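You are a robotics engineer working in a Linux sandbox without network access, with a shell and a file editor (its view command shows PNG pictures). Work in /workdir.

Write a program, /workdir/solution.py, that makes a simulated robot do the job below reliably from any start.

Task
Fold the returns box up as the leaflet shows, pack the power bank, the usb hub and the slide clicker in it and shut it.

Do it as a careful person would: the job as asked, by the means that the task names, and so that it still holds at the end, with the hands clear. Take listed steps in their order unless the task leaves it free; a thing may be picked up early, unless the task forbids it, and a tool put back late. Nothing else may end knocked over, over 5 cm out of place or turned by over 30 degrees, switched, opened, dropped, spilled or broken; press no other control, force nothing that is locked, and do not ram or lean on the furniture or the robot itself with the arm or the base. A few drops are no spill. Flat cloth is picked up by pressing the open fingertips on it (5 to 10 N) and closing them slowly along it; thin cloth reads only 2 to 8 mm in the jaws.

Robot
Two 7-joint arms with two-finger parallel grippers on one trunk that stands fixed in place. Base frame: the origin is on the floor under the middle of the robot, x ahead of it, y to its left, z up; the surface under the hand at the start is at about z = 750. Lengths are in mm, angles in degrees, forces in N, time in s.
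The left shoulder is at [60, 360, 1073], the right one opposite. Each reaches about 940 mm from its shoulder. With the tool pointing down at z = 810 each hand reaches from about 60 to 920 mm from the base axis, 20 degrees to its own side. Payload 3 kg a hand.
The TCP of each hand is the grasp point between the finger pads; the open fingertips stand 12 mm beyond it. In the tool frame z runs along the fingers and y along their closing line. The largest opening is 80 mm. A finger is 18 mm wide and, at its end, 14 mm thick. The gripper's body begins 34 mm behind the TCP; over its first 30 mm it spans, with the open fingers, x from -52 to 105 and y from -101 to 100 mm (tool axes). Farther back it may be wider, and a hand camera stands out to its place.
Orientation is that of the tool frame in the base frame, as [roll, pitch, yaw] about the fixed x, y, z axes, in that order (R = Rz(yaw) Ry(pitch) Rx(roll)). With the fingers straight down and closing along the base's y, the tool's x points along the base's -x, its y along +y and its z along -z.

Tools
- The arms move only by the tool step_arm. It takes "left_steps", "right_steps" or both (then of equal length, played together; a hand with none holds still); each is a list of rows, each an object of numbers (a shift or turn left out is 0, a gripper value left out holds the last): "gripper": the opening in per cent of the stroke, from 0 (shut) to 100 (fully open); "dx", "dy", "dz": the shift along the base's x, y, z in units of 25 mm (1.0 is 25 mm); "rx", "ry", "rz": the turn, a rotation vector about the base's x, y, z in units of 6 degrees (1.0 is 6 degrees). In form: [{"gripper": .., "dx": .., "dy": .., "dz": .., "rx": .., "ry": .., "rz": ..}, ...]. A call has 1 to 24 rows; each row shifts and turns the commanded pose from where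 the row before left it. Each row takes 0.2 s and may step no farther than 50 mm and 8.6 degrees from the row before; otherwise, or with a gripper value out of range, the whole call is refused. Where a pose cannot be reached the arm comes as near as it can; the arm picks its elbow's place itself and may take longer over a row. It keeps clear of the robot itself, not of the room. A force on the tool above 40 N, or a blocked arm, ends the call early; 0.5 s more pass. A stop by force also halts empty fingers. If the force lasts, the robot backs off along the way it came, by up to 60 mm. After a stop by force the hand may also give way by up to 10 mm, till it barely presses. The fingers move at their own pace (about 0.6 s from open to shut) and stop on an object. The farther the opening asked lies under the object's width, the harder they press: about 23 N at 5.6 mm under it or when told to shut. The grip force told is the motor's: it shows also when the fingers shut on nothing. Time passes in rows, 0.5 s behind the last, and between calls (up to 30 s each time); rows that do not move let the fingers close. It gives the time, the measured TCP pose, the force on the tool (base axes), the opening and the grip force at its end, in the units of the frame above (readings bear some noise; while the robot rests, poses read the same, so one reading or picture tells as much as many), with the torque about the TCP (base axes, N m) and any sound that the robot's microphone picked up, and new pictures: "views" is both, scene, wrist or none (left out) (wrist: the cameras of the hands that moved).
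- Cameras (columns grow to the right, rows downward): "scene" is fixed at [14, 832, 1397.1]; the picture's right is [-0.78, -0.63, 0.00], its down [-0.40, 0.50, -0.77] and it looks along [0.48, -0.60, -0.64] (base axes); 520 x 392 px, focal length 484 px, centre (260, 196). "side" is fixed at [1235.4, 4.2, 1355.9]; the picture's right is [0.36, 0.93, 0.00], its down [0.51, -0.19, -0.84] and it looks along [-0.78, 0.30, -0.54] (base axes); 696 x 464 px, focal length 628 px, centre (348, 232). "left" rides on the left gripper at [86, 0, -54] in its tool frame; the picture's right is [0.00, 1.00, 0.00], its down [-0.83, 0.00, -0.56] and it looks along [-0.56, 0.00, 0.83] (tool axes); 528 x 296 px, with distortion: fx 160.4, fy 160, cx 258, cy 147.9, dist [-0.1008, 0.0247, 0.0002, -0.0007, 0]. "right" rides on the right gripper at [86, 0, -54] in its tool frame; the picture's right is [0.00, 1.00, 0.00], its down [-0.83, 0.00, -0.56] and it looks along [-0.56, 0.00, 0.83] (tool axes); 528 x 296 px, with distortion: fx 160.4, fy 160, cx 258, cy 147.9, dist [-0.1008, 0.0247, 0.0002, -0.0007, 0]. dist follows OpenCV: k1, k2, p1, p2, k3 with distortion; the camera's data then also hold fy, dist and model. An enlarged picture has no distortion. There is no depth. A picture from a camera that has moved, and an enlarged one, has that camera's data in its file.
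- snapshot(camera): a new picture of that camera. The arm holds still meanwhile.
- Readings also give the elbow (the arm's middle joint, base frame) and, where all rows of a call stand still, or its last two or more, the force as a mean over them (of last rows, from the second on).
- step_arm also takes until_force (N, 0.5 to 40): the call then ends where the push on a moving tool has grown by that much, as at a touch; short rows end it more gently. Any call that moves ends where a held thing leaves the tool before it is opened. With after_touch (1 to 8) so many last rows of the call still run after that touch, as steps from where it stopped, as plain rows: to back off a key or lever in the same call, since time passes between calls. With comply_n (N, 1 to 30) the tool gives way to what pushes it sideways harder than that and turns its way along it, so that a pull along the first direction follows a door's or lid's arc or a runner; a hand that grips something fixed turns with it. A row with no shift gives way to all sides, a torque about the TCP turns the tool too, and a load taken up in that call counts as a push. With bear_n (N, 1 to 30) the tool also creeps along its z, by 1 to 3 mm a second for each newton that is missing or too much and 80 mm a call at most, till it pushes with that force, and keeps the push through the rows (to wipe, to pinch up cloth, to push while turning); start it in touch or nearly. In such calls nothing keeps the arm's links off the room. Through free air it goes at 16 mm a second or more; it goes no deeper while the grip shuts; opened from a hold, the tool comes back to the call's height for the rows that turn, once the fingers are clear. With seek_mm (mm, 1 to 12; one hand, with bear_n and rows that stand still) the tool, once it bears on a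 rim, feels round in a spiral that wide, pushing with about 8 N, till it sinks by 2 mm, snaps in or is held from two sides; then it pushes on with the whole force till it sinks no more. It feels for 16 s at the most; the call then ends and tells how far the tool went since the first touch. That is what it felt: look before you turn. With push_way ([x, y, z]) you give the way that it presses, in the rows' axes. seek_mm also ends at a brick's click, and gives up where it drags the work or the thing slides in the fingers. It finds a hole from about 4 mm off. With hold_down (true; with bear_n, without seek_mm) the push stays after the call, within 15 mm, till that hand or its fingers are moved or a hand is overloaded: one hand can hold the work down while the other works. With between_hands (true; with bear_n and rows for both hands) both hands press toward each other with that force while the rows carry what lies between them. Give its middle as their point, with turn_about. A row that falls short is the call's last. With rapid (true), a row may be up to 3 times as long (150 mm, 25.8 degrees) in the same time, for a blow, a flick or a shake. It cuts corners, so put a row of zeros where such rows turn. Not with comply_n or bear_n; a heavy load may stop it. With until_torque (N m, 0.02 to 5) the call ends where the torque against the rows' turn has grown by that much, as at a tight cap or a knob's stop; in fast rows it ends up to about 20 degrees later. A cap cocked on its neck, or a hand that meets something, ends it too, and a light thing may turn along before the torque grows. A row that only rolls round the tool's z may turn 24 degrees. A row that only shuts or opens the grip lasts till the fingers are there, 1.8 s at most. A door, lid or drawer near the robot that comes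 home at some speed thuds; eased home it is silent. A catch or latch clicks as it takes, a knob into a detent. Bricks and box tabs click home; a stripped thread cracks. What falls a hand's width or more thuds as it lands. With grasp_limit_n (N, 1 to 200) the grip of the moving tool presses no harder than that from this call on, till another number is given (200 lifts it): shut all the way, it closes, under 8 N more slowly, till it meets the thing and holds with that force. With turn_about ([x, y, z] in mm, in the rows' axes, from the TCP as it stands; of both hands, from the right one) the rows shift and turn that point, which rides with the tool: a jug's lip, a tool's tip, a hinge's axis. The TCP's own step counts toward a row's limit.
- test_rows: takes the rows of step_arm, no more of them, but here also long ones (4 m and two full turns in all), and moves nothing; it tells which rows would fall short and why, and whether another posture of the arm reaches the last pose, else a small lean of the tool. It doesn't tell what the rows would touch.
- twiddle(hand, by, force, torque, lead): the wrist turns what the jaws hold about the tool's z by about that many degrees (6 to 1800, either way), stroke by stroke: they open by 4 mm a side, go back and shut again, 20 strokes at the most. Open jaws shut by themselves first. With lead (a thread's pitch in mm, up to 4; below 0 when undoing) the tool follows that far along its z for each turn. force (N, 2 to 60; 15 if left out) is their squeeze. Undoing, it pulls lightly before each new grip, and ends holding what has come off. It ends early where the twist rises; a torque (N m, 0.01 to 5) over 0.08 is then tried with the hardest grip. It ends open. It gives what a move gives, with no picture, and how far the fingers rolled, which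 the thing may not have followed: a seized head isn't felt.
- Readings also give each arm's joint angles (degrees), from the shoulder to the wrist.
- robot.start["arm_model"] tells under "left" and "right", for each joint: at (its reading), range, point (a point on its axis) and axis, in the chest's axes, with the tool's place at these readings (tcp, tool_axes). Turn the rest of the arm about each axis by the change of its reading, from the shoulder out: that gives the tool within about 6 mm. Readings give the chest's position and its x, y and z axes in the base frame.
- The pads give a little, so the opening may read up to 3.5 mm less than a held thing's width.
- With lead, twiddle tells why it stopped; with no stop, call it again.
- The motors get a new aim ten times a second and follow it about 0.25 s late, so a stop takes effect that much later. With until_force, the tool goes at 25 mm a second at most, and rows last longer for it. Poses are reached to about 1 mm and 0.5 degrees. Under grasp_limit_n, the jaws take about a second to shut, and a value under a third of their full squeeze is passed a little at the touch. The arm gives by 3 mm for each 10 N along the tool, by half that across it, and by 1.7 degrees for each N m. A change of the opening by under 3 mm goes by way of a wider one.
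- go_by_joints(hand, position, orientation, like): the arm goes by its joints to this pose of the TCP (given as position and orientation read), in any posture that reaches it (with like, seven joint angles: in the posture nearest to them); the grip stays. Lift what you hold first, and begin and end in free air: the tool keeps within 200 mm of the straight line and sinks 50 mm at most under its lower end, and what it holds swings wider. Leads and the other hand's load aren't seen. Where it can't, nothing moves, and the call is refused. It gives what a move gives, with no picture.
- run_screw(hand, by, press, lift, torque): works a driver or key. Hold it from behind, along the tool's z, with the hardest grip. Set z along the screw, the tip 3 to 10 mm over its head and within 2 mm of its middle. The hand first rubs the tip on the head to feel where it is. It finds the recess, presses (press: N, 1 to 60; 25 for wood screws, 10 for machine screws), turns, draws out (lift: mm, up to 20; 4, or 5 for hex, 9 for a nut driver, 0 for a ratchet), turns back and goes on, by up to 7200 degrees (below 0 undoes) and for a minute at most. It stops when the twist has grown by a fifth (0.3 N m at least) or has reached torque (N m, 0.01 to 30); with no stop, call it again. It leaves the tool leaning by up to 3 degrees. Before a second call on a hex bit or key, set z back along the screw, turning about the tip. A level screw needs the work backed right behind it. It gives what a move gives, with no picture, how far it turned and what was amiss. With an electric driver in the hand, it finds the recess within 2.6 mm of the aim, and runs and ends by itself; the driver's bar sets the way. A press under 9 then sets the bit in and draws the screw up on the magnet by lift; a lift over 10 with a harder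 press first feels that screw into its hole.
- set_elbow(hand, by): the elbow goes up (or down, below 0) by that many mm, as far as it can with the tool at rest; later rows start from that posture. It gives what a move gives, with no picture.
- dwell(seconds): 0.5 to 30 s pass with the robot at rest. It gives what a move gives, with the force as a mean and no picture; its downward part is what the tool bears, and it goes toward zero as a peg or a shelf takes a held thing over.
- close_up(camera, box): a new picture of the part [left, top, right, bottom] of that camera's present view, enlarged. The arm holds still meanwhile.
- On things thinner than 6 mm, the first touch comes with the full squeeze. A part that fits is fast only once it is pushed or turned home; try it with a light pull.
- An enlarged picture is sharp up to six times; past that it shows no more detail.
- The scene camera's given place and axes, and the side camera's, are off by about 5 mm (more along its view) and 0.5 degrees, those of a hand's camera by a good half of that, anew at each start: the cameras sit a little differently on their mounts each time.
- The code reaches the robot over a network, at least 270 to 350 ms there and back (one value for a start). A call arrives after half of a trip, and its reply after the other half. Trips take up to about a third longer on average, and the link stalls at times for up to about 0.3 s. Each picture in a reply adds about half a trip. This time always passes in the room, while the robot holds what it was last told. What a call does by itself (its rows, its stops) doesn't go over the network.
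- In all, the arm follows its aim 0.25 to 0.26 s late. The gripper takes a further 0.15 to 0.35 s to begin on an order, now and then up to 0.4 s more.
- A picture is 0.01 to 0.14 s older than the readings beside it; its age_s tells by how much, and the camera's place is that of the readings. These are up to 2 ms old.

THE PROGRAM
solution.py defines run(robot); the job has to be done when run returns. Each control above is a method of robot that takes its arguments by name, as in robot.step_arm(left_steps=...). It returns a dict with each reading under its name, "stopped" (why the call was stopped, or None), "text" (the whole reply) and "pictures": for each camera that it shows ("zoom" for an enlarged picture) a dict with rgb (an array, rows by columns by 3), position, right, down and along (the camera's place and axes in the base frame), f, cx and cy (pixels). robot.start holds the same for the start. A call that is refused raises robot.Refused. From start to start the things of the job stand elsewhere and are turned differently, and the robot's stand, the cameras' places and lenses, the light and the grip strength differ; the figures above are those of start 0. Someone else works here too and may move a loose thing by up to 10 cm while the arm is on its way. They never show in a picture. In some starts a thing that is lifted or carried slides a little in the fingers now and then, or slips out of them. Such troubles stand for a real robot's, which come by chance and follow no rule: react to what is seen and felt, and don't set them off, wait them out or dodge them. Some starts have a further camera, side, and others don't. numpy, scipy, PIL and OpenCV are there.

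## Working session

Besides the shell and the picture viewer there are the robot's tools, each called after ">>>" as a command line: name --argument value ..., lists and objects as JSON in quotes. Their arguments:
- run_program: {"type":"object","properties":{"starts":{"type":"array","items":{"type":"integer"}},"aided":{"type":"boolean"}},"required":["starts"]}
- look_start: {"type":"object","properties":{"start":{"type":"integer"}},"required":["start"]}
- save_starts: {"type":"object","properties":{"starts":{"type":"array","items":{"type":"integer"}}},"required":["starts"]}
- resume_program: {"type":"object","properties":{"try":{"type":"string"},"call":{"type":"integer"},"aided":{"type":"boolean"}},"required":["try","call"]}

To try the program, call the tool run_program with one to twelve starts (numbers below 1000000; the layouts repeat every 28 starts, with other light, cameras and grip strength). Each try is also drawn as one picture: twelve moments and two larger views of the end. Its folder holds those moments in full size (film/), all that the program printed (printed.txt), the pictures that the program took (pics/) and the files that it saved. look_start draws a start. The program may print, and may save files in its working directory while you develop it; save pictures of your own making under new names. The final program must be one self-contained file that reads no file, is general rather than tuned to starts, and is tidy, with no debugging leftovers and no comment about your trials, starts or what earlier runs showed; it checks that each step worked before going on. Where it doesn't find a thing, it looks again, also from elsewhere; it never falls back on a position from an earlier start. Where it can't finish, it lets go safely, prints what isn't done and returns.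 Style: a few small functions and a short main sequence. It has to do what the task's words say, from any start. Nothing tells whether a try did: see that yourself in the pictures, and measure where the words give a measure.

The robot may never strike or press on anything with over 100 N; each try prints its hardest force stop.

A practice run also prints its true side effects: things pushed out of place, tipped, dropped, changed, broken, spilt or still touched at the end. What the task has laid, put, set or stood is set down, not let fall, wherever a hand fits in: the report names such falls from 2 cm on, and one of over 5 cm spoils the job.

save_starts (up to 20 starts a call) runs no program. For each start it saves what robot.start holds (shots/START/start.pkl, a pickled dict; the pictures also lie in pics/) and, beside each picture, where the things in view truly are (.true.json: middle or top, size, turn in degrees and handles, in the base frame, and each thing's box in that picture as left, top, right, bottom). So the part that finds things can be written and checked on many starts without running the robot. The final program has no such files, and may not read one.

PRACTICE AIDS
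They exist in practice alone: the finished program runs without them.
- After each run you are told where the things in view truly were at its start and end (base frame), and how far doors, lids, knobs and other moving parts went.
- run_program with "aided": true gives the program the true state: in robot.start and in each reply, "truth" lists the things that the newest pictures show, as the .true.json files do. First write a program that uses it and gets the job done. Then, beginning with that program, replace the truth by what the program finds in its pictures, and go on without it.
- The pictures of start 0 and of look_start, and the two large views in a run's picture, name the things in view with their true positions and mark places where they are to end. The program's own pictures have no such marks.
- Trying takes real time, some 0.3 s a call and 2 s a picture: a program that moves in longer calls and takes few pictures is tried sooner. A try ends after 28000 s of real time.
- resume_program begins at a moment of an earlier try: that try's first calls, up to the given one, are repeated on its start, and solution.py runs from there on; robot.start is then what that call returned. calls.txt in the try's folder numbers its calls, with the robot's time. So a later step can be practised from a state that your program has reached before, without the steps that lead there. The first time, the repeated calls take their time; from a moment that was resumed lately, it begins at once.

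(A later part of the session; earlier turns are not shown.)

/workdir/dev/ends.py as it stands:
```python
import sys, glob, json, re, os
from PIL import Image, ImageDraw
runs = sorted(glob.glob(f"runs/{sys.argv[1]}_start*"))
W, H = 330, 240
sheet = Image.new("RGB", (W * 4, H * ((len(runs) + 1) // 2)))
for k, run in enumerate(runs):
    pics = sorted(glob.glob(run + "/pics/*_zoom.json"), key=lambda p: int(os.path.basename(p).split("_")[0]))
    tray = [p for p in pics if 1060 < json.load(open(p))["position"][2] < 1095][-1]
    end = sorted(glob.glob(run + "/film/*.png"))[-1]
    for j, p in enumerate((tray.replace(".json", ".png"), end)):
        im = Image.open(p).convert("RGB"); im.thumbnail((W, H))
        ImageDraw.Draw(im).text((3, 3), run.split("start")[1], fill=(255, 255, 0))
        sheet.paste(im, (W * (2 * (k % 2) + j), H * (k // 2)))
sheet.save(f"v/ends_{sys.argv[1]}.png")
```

```bash
cd /workdir && sed -n 880,1310p solution.py
```

```text
def pinch_tabs(arms, box):
    """Squeezes the inner wall upright and, with a lighter grip, draws its tabs down into their slots."""
    for push in (0, 2, 4, 7, 10):
        with suppress(Slip):
            if squeeze(arms, box, push):
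                arms.move(rest=4, right=arms.aim["right"].opened(0))
                arms.move(rest=3, grip=10, right=arms.aim["right"])
                arms.move(mm=1, rest=2, right=arms.aim["right"].shifted(-9 * Z))
        arms.move(rest=3, grip=HARD, right=arms.aim["right"].opened(arms.gap("right") + 4))
        if arms.clicks >= 2:
            break
    arms.move(rest=3, right=squeezing(box, 36).shifted(4 * Z))
    arms.let_go("right", 70)


def seat_tabs(arms, box):
    """Presses on the top of the front wall till its tabs click home."""
    arms.travel(right=box.tip((0, -72, 62), upright(90), 70))
    arms.move(mm=1.5, rest=2, until=18, right=box.tip((0, -72, 44), upright(90)))
    arms.move(mm=10, right=arms.aim["right"].shifted(30 * Z))


def raise_flap(arms, box):
    """Pins the flap and tilts the rest of the box, held lightly by its near side, which leaves the flap raised."""
    side = box.tip((-SIDE, -35, 28), upright(90, (0, -18)), 0)

    def at(angle):
        return side.swung(box.point(0, FLAP, 1.5), -box.axes[:, 0], angle).shifted(box.axes[:, 1] * angle / 30)

    press(arms, box, "left", 0, 289, upright(-90, (0, 25)))
    pinch(arms, "right", side, grip=9)
    arms.move(right=[at(a) for a in np.linspace(0, 46, 24)])
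    arms.wait(8)
    arms.move(right=[at(a) for a in np.linspace(46, 12, 15)])
    arms.move(right=[at(a) for a in np.linspace(11, 0, 10)],
              left=[arms.aim["left"].shifted(z * Z) for z in range(5, 55, 5)])
    arms.let_go("right", 50)


def raise_back(arms, box):
    """Feels for the flap's raised edge, swings back wall and lid upright by it, and lets them spring back."""
    def at(wall, lid, bite=0):
        v, z = HIGH * cos_sin(wall) + (FLAP - 127.7) * cos_sin(wall + lid)
        angle, lean = wall + lid + box["flap"], np.interp(wall, [0, 15], [12, 22])
        room = z + 42.4 * cos_sin(angle)[1] - 2.5 - 18 * cos_sin(lean)[1]
        deep = min(room, np.interp(wall, [20, 60], [7.5, 11.5]))
        return sweep(box.child(0, WALL + v, 90), 42.4, angle, lean, 80, deep=deep, bite=bite).shifted(z * Z)

    wall, lid = box["back wall"] - (6 if box["back wall"] > 15 else 0), box["lid"]
    press(arms, box, "right", 0, -75, upright(90, (0, -40)), force=16, level=54)
    arms.travel(box.height() + 10, left=at(wall, lid, -12).shifted(6 * Z))
    arms.move(mm=2, rest=1, left=[at(wall, lid, -12), at(wall, lid, -5)])
    arms.move(mm=0.8, until=3, left=at(wall, lid, 5))
    touch = (at(wall, lid).point - arms.pose("left").point) @ box.axes[:, 1]
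    arms.bear("right", 18)
    rise = [at(wall + a, max(lid, min(a, 9)), touch + np.interp(a, [0, 4, 20, 60], [0.5, 2, 2, 0]))
            for a in np.r_[0.3, 0.8, 1.5, 2.5, 4, 6, 9:90 - wall:4]]
    arms.move(rest=2, left=rise + [at(90, lid + 14), at(90, lid + 22)])
    arms.wait(25)
    arms.move(left=[at(a, lid + 6) for a in np.linspace(90, 38, 14)] + [at(38, lid + 6, -20)])
    arms.move(mm=10, right=arms.aim["right"].shifted(30 * Z), left=arms.aim["left"].shifted(70 * Z))


def rock(arms, box):
    """Holds the box lightly by its near side and rocks it from its base onto its back wall, or back again."""
    def at(angle):
        return box.tip((-SIDE, -15, 32), upright(90, (0, -18)), 0).swung(box.point(0, WALL, 1.5), -box.axes[:, 0], angle)

    pinch(arms, "right", at(box["base"]), grip=9, over=OVER_TIPPED)
    arms.move(right=[at(a) for a in np.linspace(box["base"], 0 if box.tipped else 35, 18)])
    arms.let_go("right", 50)


def fold_on_lid(arms, *how, **more):
    """Folds a panel of the held lid; the hands then rise slowly, so that the tipped box does not rock over."""
    fold(arms, *how, **more)
    arms.move(mm=3, **{hand: arms.aim[hand].shifted(45 * Z) for hand in HANDS})


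def fold_far_wing(arms, box):
    """The wings are bent only just past upright: their spring is what holds the lid shut."""
    press(arms, box, "right", -38, 222, upright(0, (-20, 0)), gap=60)
    fold_on_lid(arms, "left", box.child(WING, 214), 44, box["far wing"], 100, 30, (8, 8), hold=10)


def fold_near_wing(arms, box):
    press(arms, box, "left", 56, 262, upright(-90, (0, 22)), gap=24, force=20)
    fold_on_lid(arms, "right", box.child(-WING, 210, 180), 44, box["near wing"], 102, 20, (25, 25), overhangs=True, hold=10)


def fold_flap(arms, box):
    """The flap is bent nearly double, so that it stays turned in enough to pass the front wall."""
    press(arms, box, "right", 0, 160, upright(90, (0, -5)))
    fold_on_lid(arms, "left", box.child(0, FLAP, 90), 42.4, box["flap"], 165, 70, (10, 23))


# ---------------------------------------------------------------- shutting it

def tuck_lid(arms, box):
    """Pushes both wings in and carries the lid down between the fingertips."""
    def at(wall, lid, share=1, clear=0):
        poses = {}
        for hand, side, name in zip(HANDS, (-1, 1), ("near wing", "far wing")):
            angle = box[name] + share * (97 - box[name])
            out, depth = 23 * cos_sin(angle) + 1.5 * cos_sin(angle - 90)
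            v, z = (WALL, 1.5) + HIGH * cos_sin(wall) + 116 * cos_sin(wall + lid) + depth * cos_sin(wall + lid + 90)
            axes = turn(Z, 15 * side) @ upright(90, (45 * side, 0))
            poses[hand] = box.touch((side * (WING + out + clear), v, z), axes, 0, -side * X)
        return poses

    start = box["back wall"], box["lid"]
    way = np.array([start, (start[0] + 14, start[1] + 4), (76, 27), (84, 35), (85, 48), (83, 66), (81, 84)])
    arms.travel(230, **at(*start, 0, 30))
    arms.follow([at(*start, 0, 2)], mm=7)
    arms.follow([at(*start, share) for share in np.linspace(0, 1, 10)], rest=2)
    arms.follow([at(*(a + share * (b - a))) for a, b in zip(way, way[1:]) for share in np.linspace(0, 1, 7)[1:]], rest=1)
    arms.follow([at(*way[-1], 1, 30)], mm=4)


def guide_flap(arms, box):
    """One fingertip holds the lid while the other pushes the flap off the front wall and starts it down inside."""
    inward = box.axes @ vec(0, *cos_sin(9))
    arms.travel(110, right=box.tip((0, -37, 81), upright(180, (0, -9)), 80))
    arms.move(mm=1.5, until=4, right=arms.aim["right"].shifted(-18 * Z))
    arms.bear("right", 10)
    for gap in (75, 70, 65, 61):
        with suppress(Slip):
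            arms.move(mm=1.5, rest=1, right=arms.aim["right"].shifted(2.3 * inward).opened(gap))
    with suppress(Slip):
        arms.move(mm=1, rest=1, until=10, right=arms.aim["right"].shifted(-6 * Z))
    arms.let_go("right", 72)


def push_lid(arms, box):
    """Pushes the lid down from as high as it stands; false if its flap comes to stand on the front wall."""
    def at(slope):
        return box.tip((0, WALL - 124 * cos_sin(max(slope, 15))[0], 53.5 + 133 * cos_sin(slope)[1]), upright(90), 80)

    start = max(22, 187 - box["back wall"] - box["lid"])
    arms.travel(max(130, box.height() + 25), right=at(start))
    arms.move(mm=2.5, rest=2, until=12, right=[at(15), at(0)])
    return arms.pose("right").point[2] < TABLE + 92


def press_lid(arms, box):
    """Brings the lid level with the walls and holds it there to set the creases."""
    if not push_lid(arms, box):
        guide_flap(arms, box)
        push_lid(arms, box)
    arms.wait(10)
    arms.move(mm=4, right=arms.aim["right"].shifted(30 * Z))




# ---------------------------------------------------------------- the items

SHOULDER = vec(60, -360, TABLE)


def within_reach(eyes, place):
    """Whether an upright hand gets there, and keeps clear of the leaflet."""
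    x, y, _ = place.origin
    return np.linalg.norm(place.origin - SHOULDER) < 770 and (x < eyes.edge + 345 or y < -110)


def room(eyes, item, points):
    """How far the points keep from the other items and from the tray."""
    solids = [item_solid(other, eyes.places[other.name]) for other in ITEMS if other is not item]
    if eyes.box["wall top"] > 45:
        solids.append(np.array([eyes.box.point(u, v, 0) for u in (-116, 116) for v in (-92, 92)]))
    hulls = [cv2.convexHull(solid[:, :2].astype(np.float32)) for solid in solids]
    return min(-cv2.pointPolygonTest(hull, point[:2].tolist(), True) for hull in hulls for point in points)


def drag(arms, above, by):
    """Comes down on an item from that pose and drags it under the fingertips."""
    arms.travel(60, right=above)
    if arms.move(mm=1, until=4, right=above.shifted(-17 * Z)):
        arms.bear("right", 7)
        arms.move(mm=1.5, right=arms.aim["right"].shifted(by))
    arms.move(mm=10, right=arms.aim["right"].shifted(40 * Z))


def draw_in(arms, place):
    """Drags an item toward the robot with a leaning hand."""
    track = Frame(*place.origin[:2], heading(SHOULDER - place.origin))
    track = Frame(*place.point(25 * place.axes[:, 0] @ track.axes[:, 0], 0, 0)[:2], track.yaw)
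    length = max(70, np.linalg.norm(place.origin - SHOULDER) - 730)
    drag(arms, track.touch((0, 0, 30), upright(0, (33, 0)), 0, -Z), length * track.axes[:, 0])


def draw_clear(arms, eyes, item):
    """Drags the item away from whatever leaves no room for the fingers, and not toward the table's edges."""
    def merit(by):
        goal = Frame(*(place.origin + by)[:2], place.yaw)
        safe = within_reach(eyes, goal) and goal.origin[0] > eyes.edge + 55 and goal.origin[1] > -345
        return safe, sum(room(eyes, item, flanks + share * by) for share in (0.3, 0.6, 1))

    place = eyes.places[item.name]
    flanks = np.array([place.point(x, side * item.width / 2, 0) for x in range(-48, 49, 16) for side in (-1, 1)])
    ways = [turn(Z, angle) @ X * 50 for angle in range(0, 360, 15)]
    drag(arms, place.tip((0, 0, 30), upright(0), 0), max(ways, key=merit))


def hover(arms, eyes, item):
    """Brings the right hand over the item, wherever it has got to, and returns its place."""
    for _ in range(8):
        place = eyes.places[item.name]
        floor, fingers = eyes.floor(place), [place.point(0, side * (item.width / 2 + 18), 0) for side in (-1, 1)]
        if not within_reach(eyes, place):
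            draw_in(arms, place)
        elif not floor and room(eyes, item, fingers) < 11:
            draw_clear(arms, eyes, item)
        else:
            arms.travel(right=place.tip((0, 0, 62 if floor else 46), upright(0), 76))
            seen, match = fit_item([eyes.shoot("right", item_solid(item, place))], item, place, floor)
            if match > 0.45:
                eyes.places[item.name] = seen
                if np.linalg.norm(seen.origin - place.origin) < 10 and abs(seen.yaw - place.yaw) < 12:
                    return seen
                continue
        eyes.find(item)
    raise Trouble(f"the hand does not get over the {item.name}")


def pick(arms, eyes, item):
    """Takes the item in the right hand, and returns the opening at which it is held."""
    place = hover(arms, eyes, item)
    floor = eyes.floor(place)
    arms.move(rest=2, right=place.tip((0, 0, 62 if floor else 32), upright(0), item.width + (10 if floor else 22)))
    if arms.move(mm=5, until=10, right=place.tip((0, 0, floor + 7), upright(0))):
        if not floor:
            draw_clear(arms, eyes, item)
        raise Trouble(f"the fingers met something beside the {item.name}")
    arms.move(rest=6, grip=12, right=arms.aim["right"].opened(0))
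    if not 12 < arms.gap("right") < item.width + 5:
        raise Trouble(f"the {item.name} is not in the fingers")
    return arms.gap("right")


def carry(arms, eyes, item, goal, nudge=0):
    """Carries the item low over the table, sets it down at the goal and nudges it to the goal's left."""
    width, floor = pick(arms, eyes, item), eyes.floor(goal)
    if floor and eyes.box.local(arms.aim["right"].point)[1] < -150:
        arms.travel(38, exact=False, right=goal.tip((-150, 0, 38), upright(0)))
    arms.travel(68 if floor else 38, right=goal.tip((0, 0, floor + 32), upright(0)))
    down, aside = goal.tip((0, 0, floor + 6.5), upright(0)), nudge * goal.axes[:, 1]
    arms.move(mm=4, rest=1, until=12, right=down)
    if nudge and arms.pose("right").point[2] < down.point[2] + 5:
        down = arms.aim["right"]
        arms.move(mm=3, rest=1, right=[down.shifted(by) for by in (1.5 * Z, 1.5 * Z + aside, aside)])
    if abs(arms.gap("right") - width) > 6:
        raise Trouble(f"the {item.name} has left the fingers")
    arms.let_go("right", width + 6)
    eyes.places[item.name] = goal


def free_spot(eyes, item):
    """A place at the table's right end with room for the item and the fingers."""
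    others = np.array([place.point(x, 0, 0) for name, place in eyes.places.items() if name != item.name
                       for x in (-35, 0, 35)])
    for x in np.arange(max(eyes.edge + 60, 380), 810, 10):
        spot = Frame(x, -330, 90)
        if (abs(spot.local(others)[:, :2]) > (90, 84)).any(1).all():
            return spot
    raise Trouble(f"there is no room to put the {item.name} aside")


# ---------------------------------------------------------------- the job

# Each step, and for each crease that it moves, the least angle that will do and the usual one.
TRAY = ((raise_far_panels, {"far side": (9, 17), "far wing": (9, 17)}),
        (fold_near_side, {"near side": (82, 90), "near front ear": (-90, -25), "near back ear": (-90, -25)}),
        (fold_far_side, {"far side": (82, 90), "far front ear": (-90, -25), "far back ear": (-90, -25)}),
        (fold_front_ears, {"near front ear": (60, 90), "far front ear": (60, 90)}),
        (fold_back_ears, {"near back ear": (60, 90), "far back ear": (60, 90)}),
        (raise_front, {"front wall": (18, 35)}))
BACK = ((raise_flap, {"flap": (11, 18)}),
        (raise_back, {"back wall": (36, 44), "lid": (-10, 7), "flap": (0, 23)}))
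LID = ((fold_far_wing, {"far wing": (45, 58)}),
       (fold_near_wing, {"near wing": (45, 58)}),
       (fold_flap, {"flap": (96, 102)}))
TUCK = ((tuck_lid, {"back wall": (72, 88), "lid": (55, 75), "near wing": (75, 88), "far wing": (75, 88)}),)


def handle(arms, eyes, item, *how):
    """Carries the item; if it slips, finds it and tries again, unless it lies in the tray where no fingers fit."""
    for _ in range(6):
        packed = eyes.floor(eyes.places[item.name])
        if attempt(carry, arms, eyes, item, *how):
            return
        eyes.find(item)
        if packed and eyes.floor(eyes.places[item.name]):
            return
    raise Trouble(f"the {item.name} could not be moved")


def clear_table(arms, eyes):
    """Puts the items aside, out of the way of the blank."""
    for item in sorted(ITEMS, key=lambda item: eyes.places[item.name].origin[0]):
        if eyes.places[item.name].origin[1] > -300:
            handle(arms, eyes, item, free_spot(eyes, item))
    eyes.look()


def tip(arms, eyes, back):
    """Tips the box back, so that its lid lies on the table, or stands it on its base again."""
    for tries in range(6):
        if eyes.box.tipped == back:
            return
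        if back and tries in (2, 4):  # It only stays tipped if the back wall's crease is set well enough.
            work(arms, eyes, BACK[1:])
        attempt(rock, arms, eyes.box)
        eyes.box = eyes.box.rocked()
        eyes.look()
    raise Trouble("the box could not be rocked over")


def slide(arms, eyes, goal, slack):
    """Slides the box, flat or folded, to within so many mm of the goal."""
    for _ in range(6):
        along, across, _ = abs(goal.local(eyes.box.origin))
        if along < slack and across < 25 and abs(eyes.box.yaw - goal.yaw) < slack / 3:
            return
        tip(arms, eyes, False)
        attempt(slide_tray if eyes.box["wall top"] > 45 else slide_blank, arms, eyes.box, goal)
        eyes.box = eyes.box.changed(place=goal)
        eyes.look()
    raise Trouble("the box could not be slid into place")


def edge_place(eyes):
    """Where the box's near side and near wing overhang the table's edge."""
    inset = np.interp(eyes.edge, [400, 480], [110, 90])
    return Frame(eyes.edge + inset, np.interp(eyes.edge, [267, 330, 400, 480], [-25, 0, 30, 55]), 0)


def inner_place(eyes):
    """Where the whole box lies on the table, and not too near the robot."""
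    return Frame(np.clip(470, eyes.edge + 115, eyes.edge + 175), 25, -3)


def work(arms, eyes, steps, place=None):
    """Takes each step, with the box at that place, and again if its creases are not seen to stand as they should."""
    for step, creases in steps:
        for _ in range(3):
            if place:
                slide(arms, eyes, place, 18)
            corners = eyes.box.point(-141, -45, 0), eyes.box.point(-141, 220, 0)
            if step in (fold_near_side, fold_near_wing) and corners[step is fold_near_wing][0] > eyes.edge - 10:
                slide(arms, eyes, edge_place(eyes), 7)
            tip(arms, eyes, steps is LID)
            attempt(step, arms, eyes.box)
            eyes.look({panel: usual for panel, (_, usual) in creases.items()})
            if all(eyes.box[panel] >= least for panel, (least, _) in creases.items()):
                break
        else:
            raise Trouble(f"{step.__name__.replace('_', ' ')} did not work")


def prepare(arms, eyes):
    """Finds the things, makes room and brings the blank to the table's edge."""
    eyes.find_all()
    clear_table(arms, eyes)
    slide(arms, eyes, edge_place(eyes), 20)
    eyes.calibrate()
    slide(arms, eyes, edge_place(eyes), 7)


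def lock_front(arms, eyes):
    """Rolls the front wall till both tabs have been heard to click and it is seen to stay up."""
    for _ in range(4):
        attempt(roll_front, arms, eyes.box)
        eyes.look({"front wall": 90, "wall top": 80, "inner wall": 100})
        if eyes.box["front wall"] > 80:
            attempt(seat_tabs, arms, eyes.box)
            eyes.look({"front wall": 90, "wall top": 86, "inner wall": 94})
            if arms.clicks >= 2 and eyes.box["front wall"] > 80:
                return
    raise Trouble("the front wall's tabs did not click home")


def fold_up(arms, eyes):
    """Folds in the leaflet's order: sides, ears, front wall, back wall, then the lid's wings and flap."""
    work(arms, eyes, TRAY)
    lock_front(arms, eyes)
    slide(arms, eyes, edge_place(eyes), 7)
    work(arms, eyes, BACK, edge_place(eyes))
    work(arms, eyes, LID, edge_place(eyes))
    tip(arms, eyes, False)


def pack(arms, eyes):
    """Sets the items down side by side in the tray, and looks whether all three lie in it."""
    slide(arms, eyes, inner_place(eyes), 18)
    inside = []
    for _ in range(3):
        for item, u, nudge in zip(ITEMS, (-47, 18, 52), (0, 23, 0)):
            if item not in inside:
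                handle(arms, eyes, item, eyes.box.child(u, 2, 90), nudge)
                eyes.look()
        inside = eyes.packed()
        if len(inside) == len(ITEMS):
            return
    raise Trouble("not all three items lie in the box")


def shut(arms, eyes):
    """Turns the box so that each hand has a wing before it, and shuts the lid, again if it does not stay down."""
    for _ in range(4):
        if eyes.box["back wall"] < 60:
            work(arms, eyes, TUCK, Frame(max(eyes.edge + 115, 420), 0, -90))
        attempt(press_lid, arms, eyes.box)
        eyes.look({"back wall": 90, "lid": 90})
        if eyes.box["back wall"] + eyes.box["lid"] > 173:
            return
    raise Trouble("the lid does not stay shut")


def run(robot):
    arms = Arms(robot)
    eyes = Eyes(arms)
    stages = [(prepare, "laid out"), (fold_up, "folded up"), (pack, "packed"), (shut, "shut")]
    for k, (stage, _) in enumerate(stages):
        if not attempt(stage, arms, eyes):
            print("Not done: the box is not " + ", not ".join(state for _, state in stages[k:]) + ".")
            return
    print("The box is folded up, packed and shut.")
```

```bash
cd /workdir && python3 dev/ends.py 090; for d in runs/090_start*; do echo == $d; cat $d/printed.txt; done; echo; echo ---- all events of this version; for d in runs/088_start* runs/089_start* runs/090_start*; do grep -v "^The box is folded up" $d/printed.txt | cut -c1-170 | sed "s|^|$(basename $d): |"; done; md5sum solution.py; grep -n "open(\|pickle\|truth\|imwrite\|\.save" solution.py
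```

```text
== runs/090_start1088
The box is folded up, packed and shut.
== runs/090_start1089
The box is folded up, packed and shut.
== runs/090_start1090
The box is folded up, packed and shut.
== runs/090_start1091
The box is folded up, packed and shut.

---- all events of this version
088_start1036: carry: stopped in row 7 (right hand): the held thing left the tool; the commanded pose is now the measured one
088_start1036: carry: stopped in row 8 (right hand): the held thing left the tool; the commanded pose is now the measured one
088_start1037: slide_blank: stopped in row 19 (left hand): the force on the tool passed its limit at 40 N (the readings are from after the stop); the commanded pose is now the measured 
088_start1039: slide_blank: stopped in row 16 (left hand): the force on the tool passed its limit at 40 N (the readings are from after the stop); the commanded pose is now the measured 
088_start1039: carry: stopped in row 7 (right hand): the held thing left the tool; the commanded pose is now the measured one
088_start1042: carry: stopped in row 9 (right hand): the held thing left the tool; the commanded pose is now the measured one
088_start1043: carry: stopped in row 7 (right hand): the held thing left the tool; the commanded pose is now the measured one
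088_start1045: slide_blank: stopped in row 20 (left hand): the force on the tool passed its limit at 40 N (the readings are from after the stop); the commanded pose is now the measured 
089_start1082: slide_blank: stopped in row 4 (left hand): the force on the tool passed its limit at 40 N (the readings are from after the stop); the commanded pose is now the measured o
089_start1082: fold_flap: stopped in row 2 (right hand): the arm was blocked (hand on something outside); the commanded pose is now the measured one
089_start1082: fold_flap: stopped in row 14 (right hand): the arm was blocked (hand on something outside); the commanded pose is now the measured one
089_start1082: carry: stopped in row 7 (right hand): the held thing left the tool; the commanded pose is now the measured one
089_start1082: carry: stopped in row 8 (right hand): the held thing left the tool; the commanded pose is now the measured one
d41a9137e7a5d16a55a80c73e5aa2fbd  solution.py
```

View /workdir/v/ends_090.png

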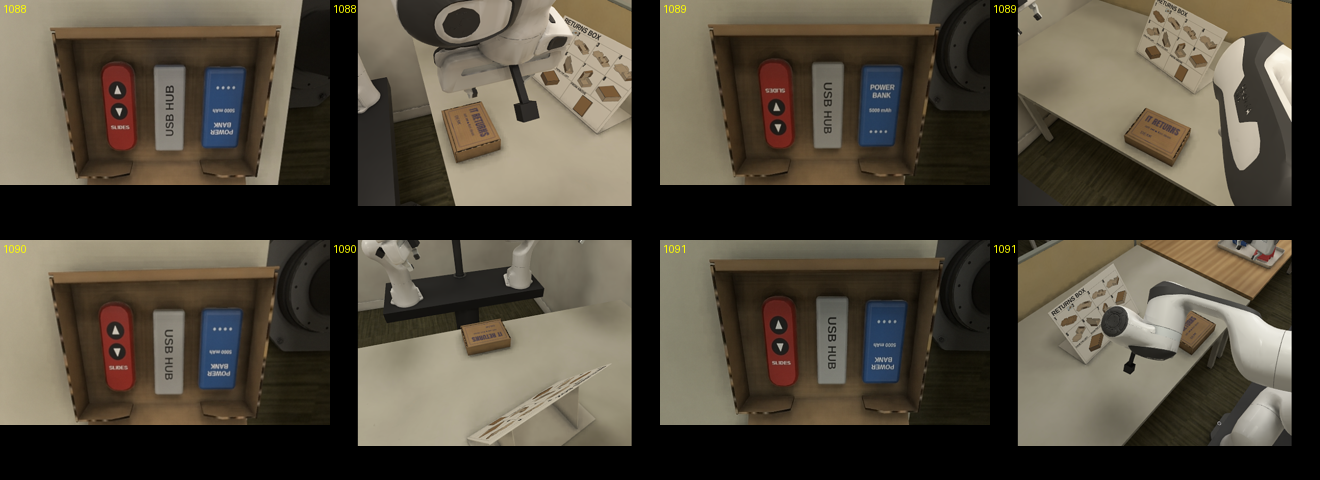

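View /workdir/runs/090_start1090/film.png

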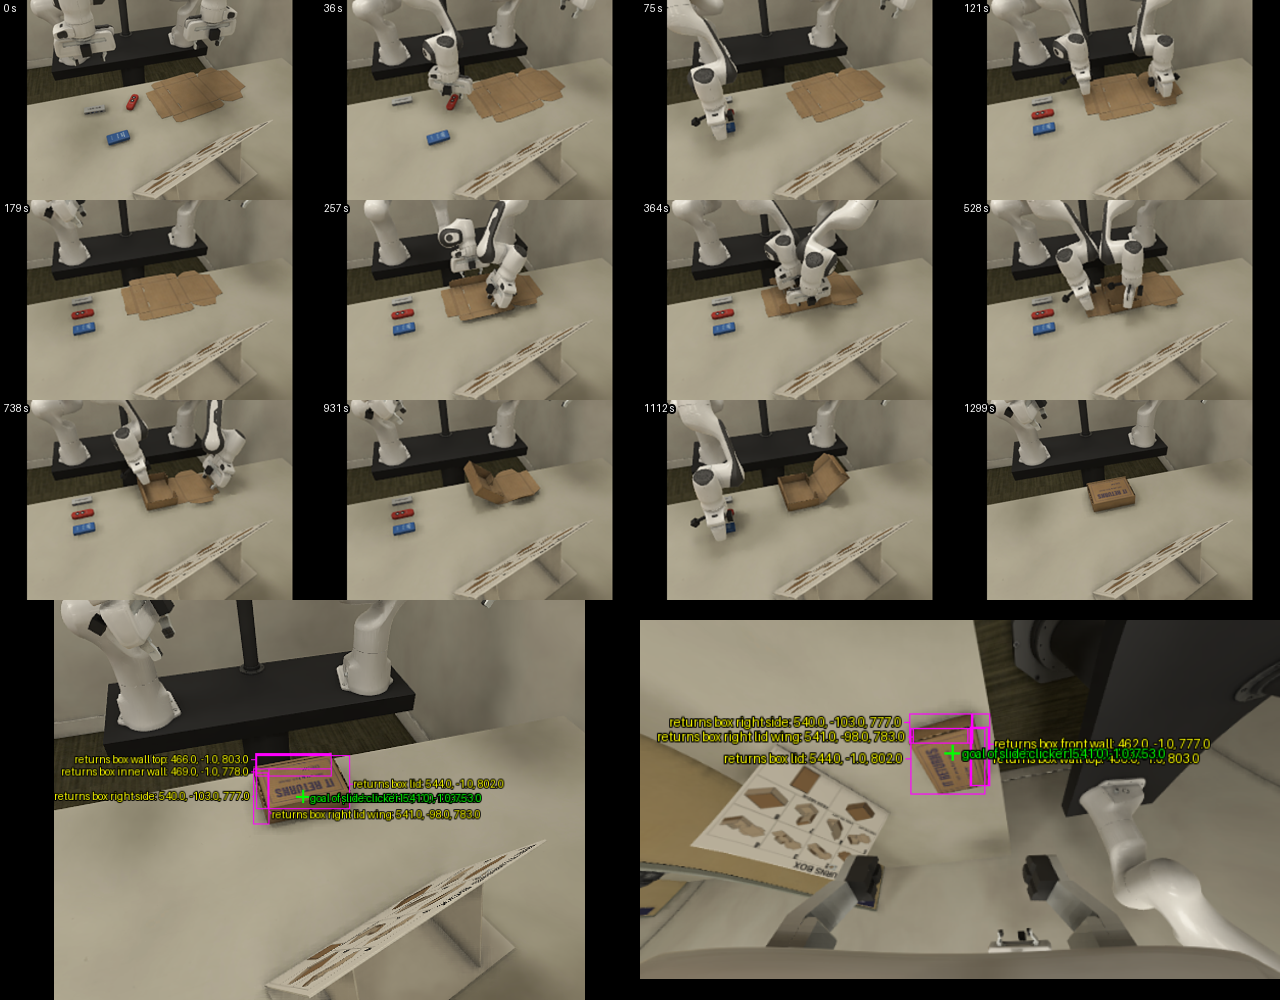

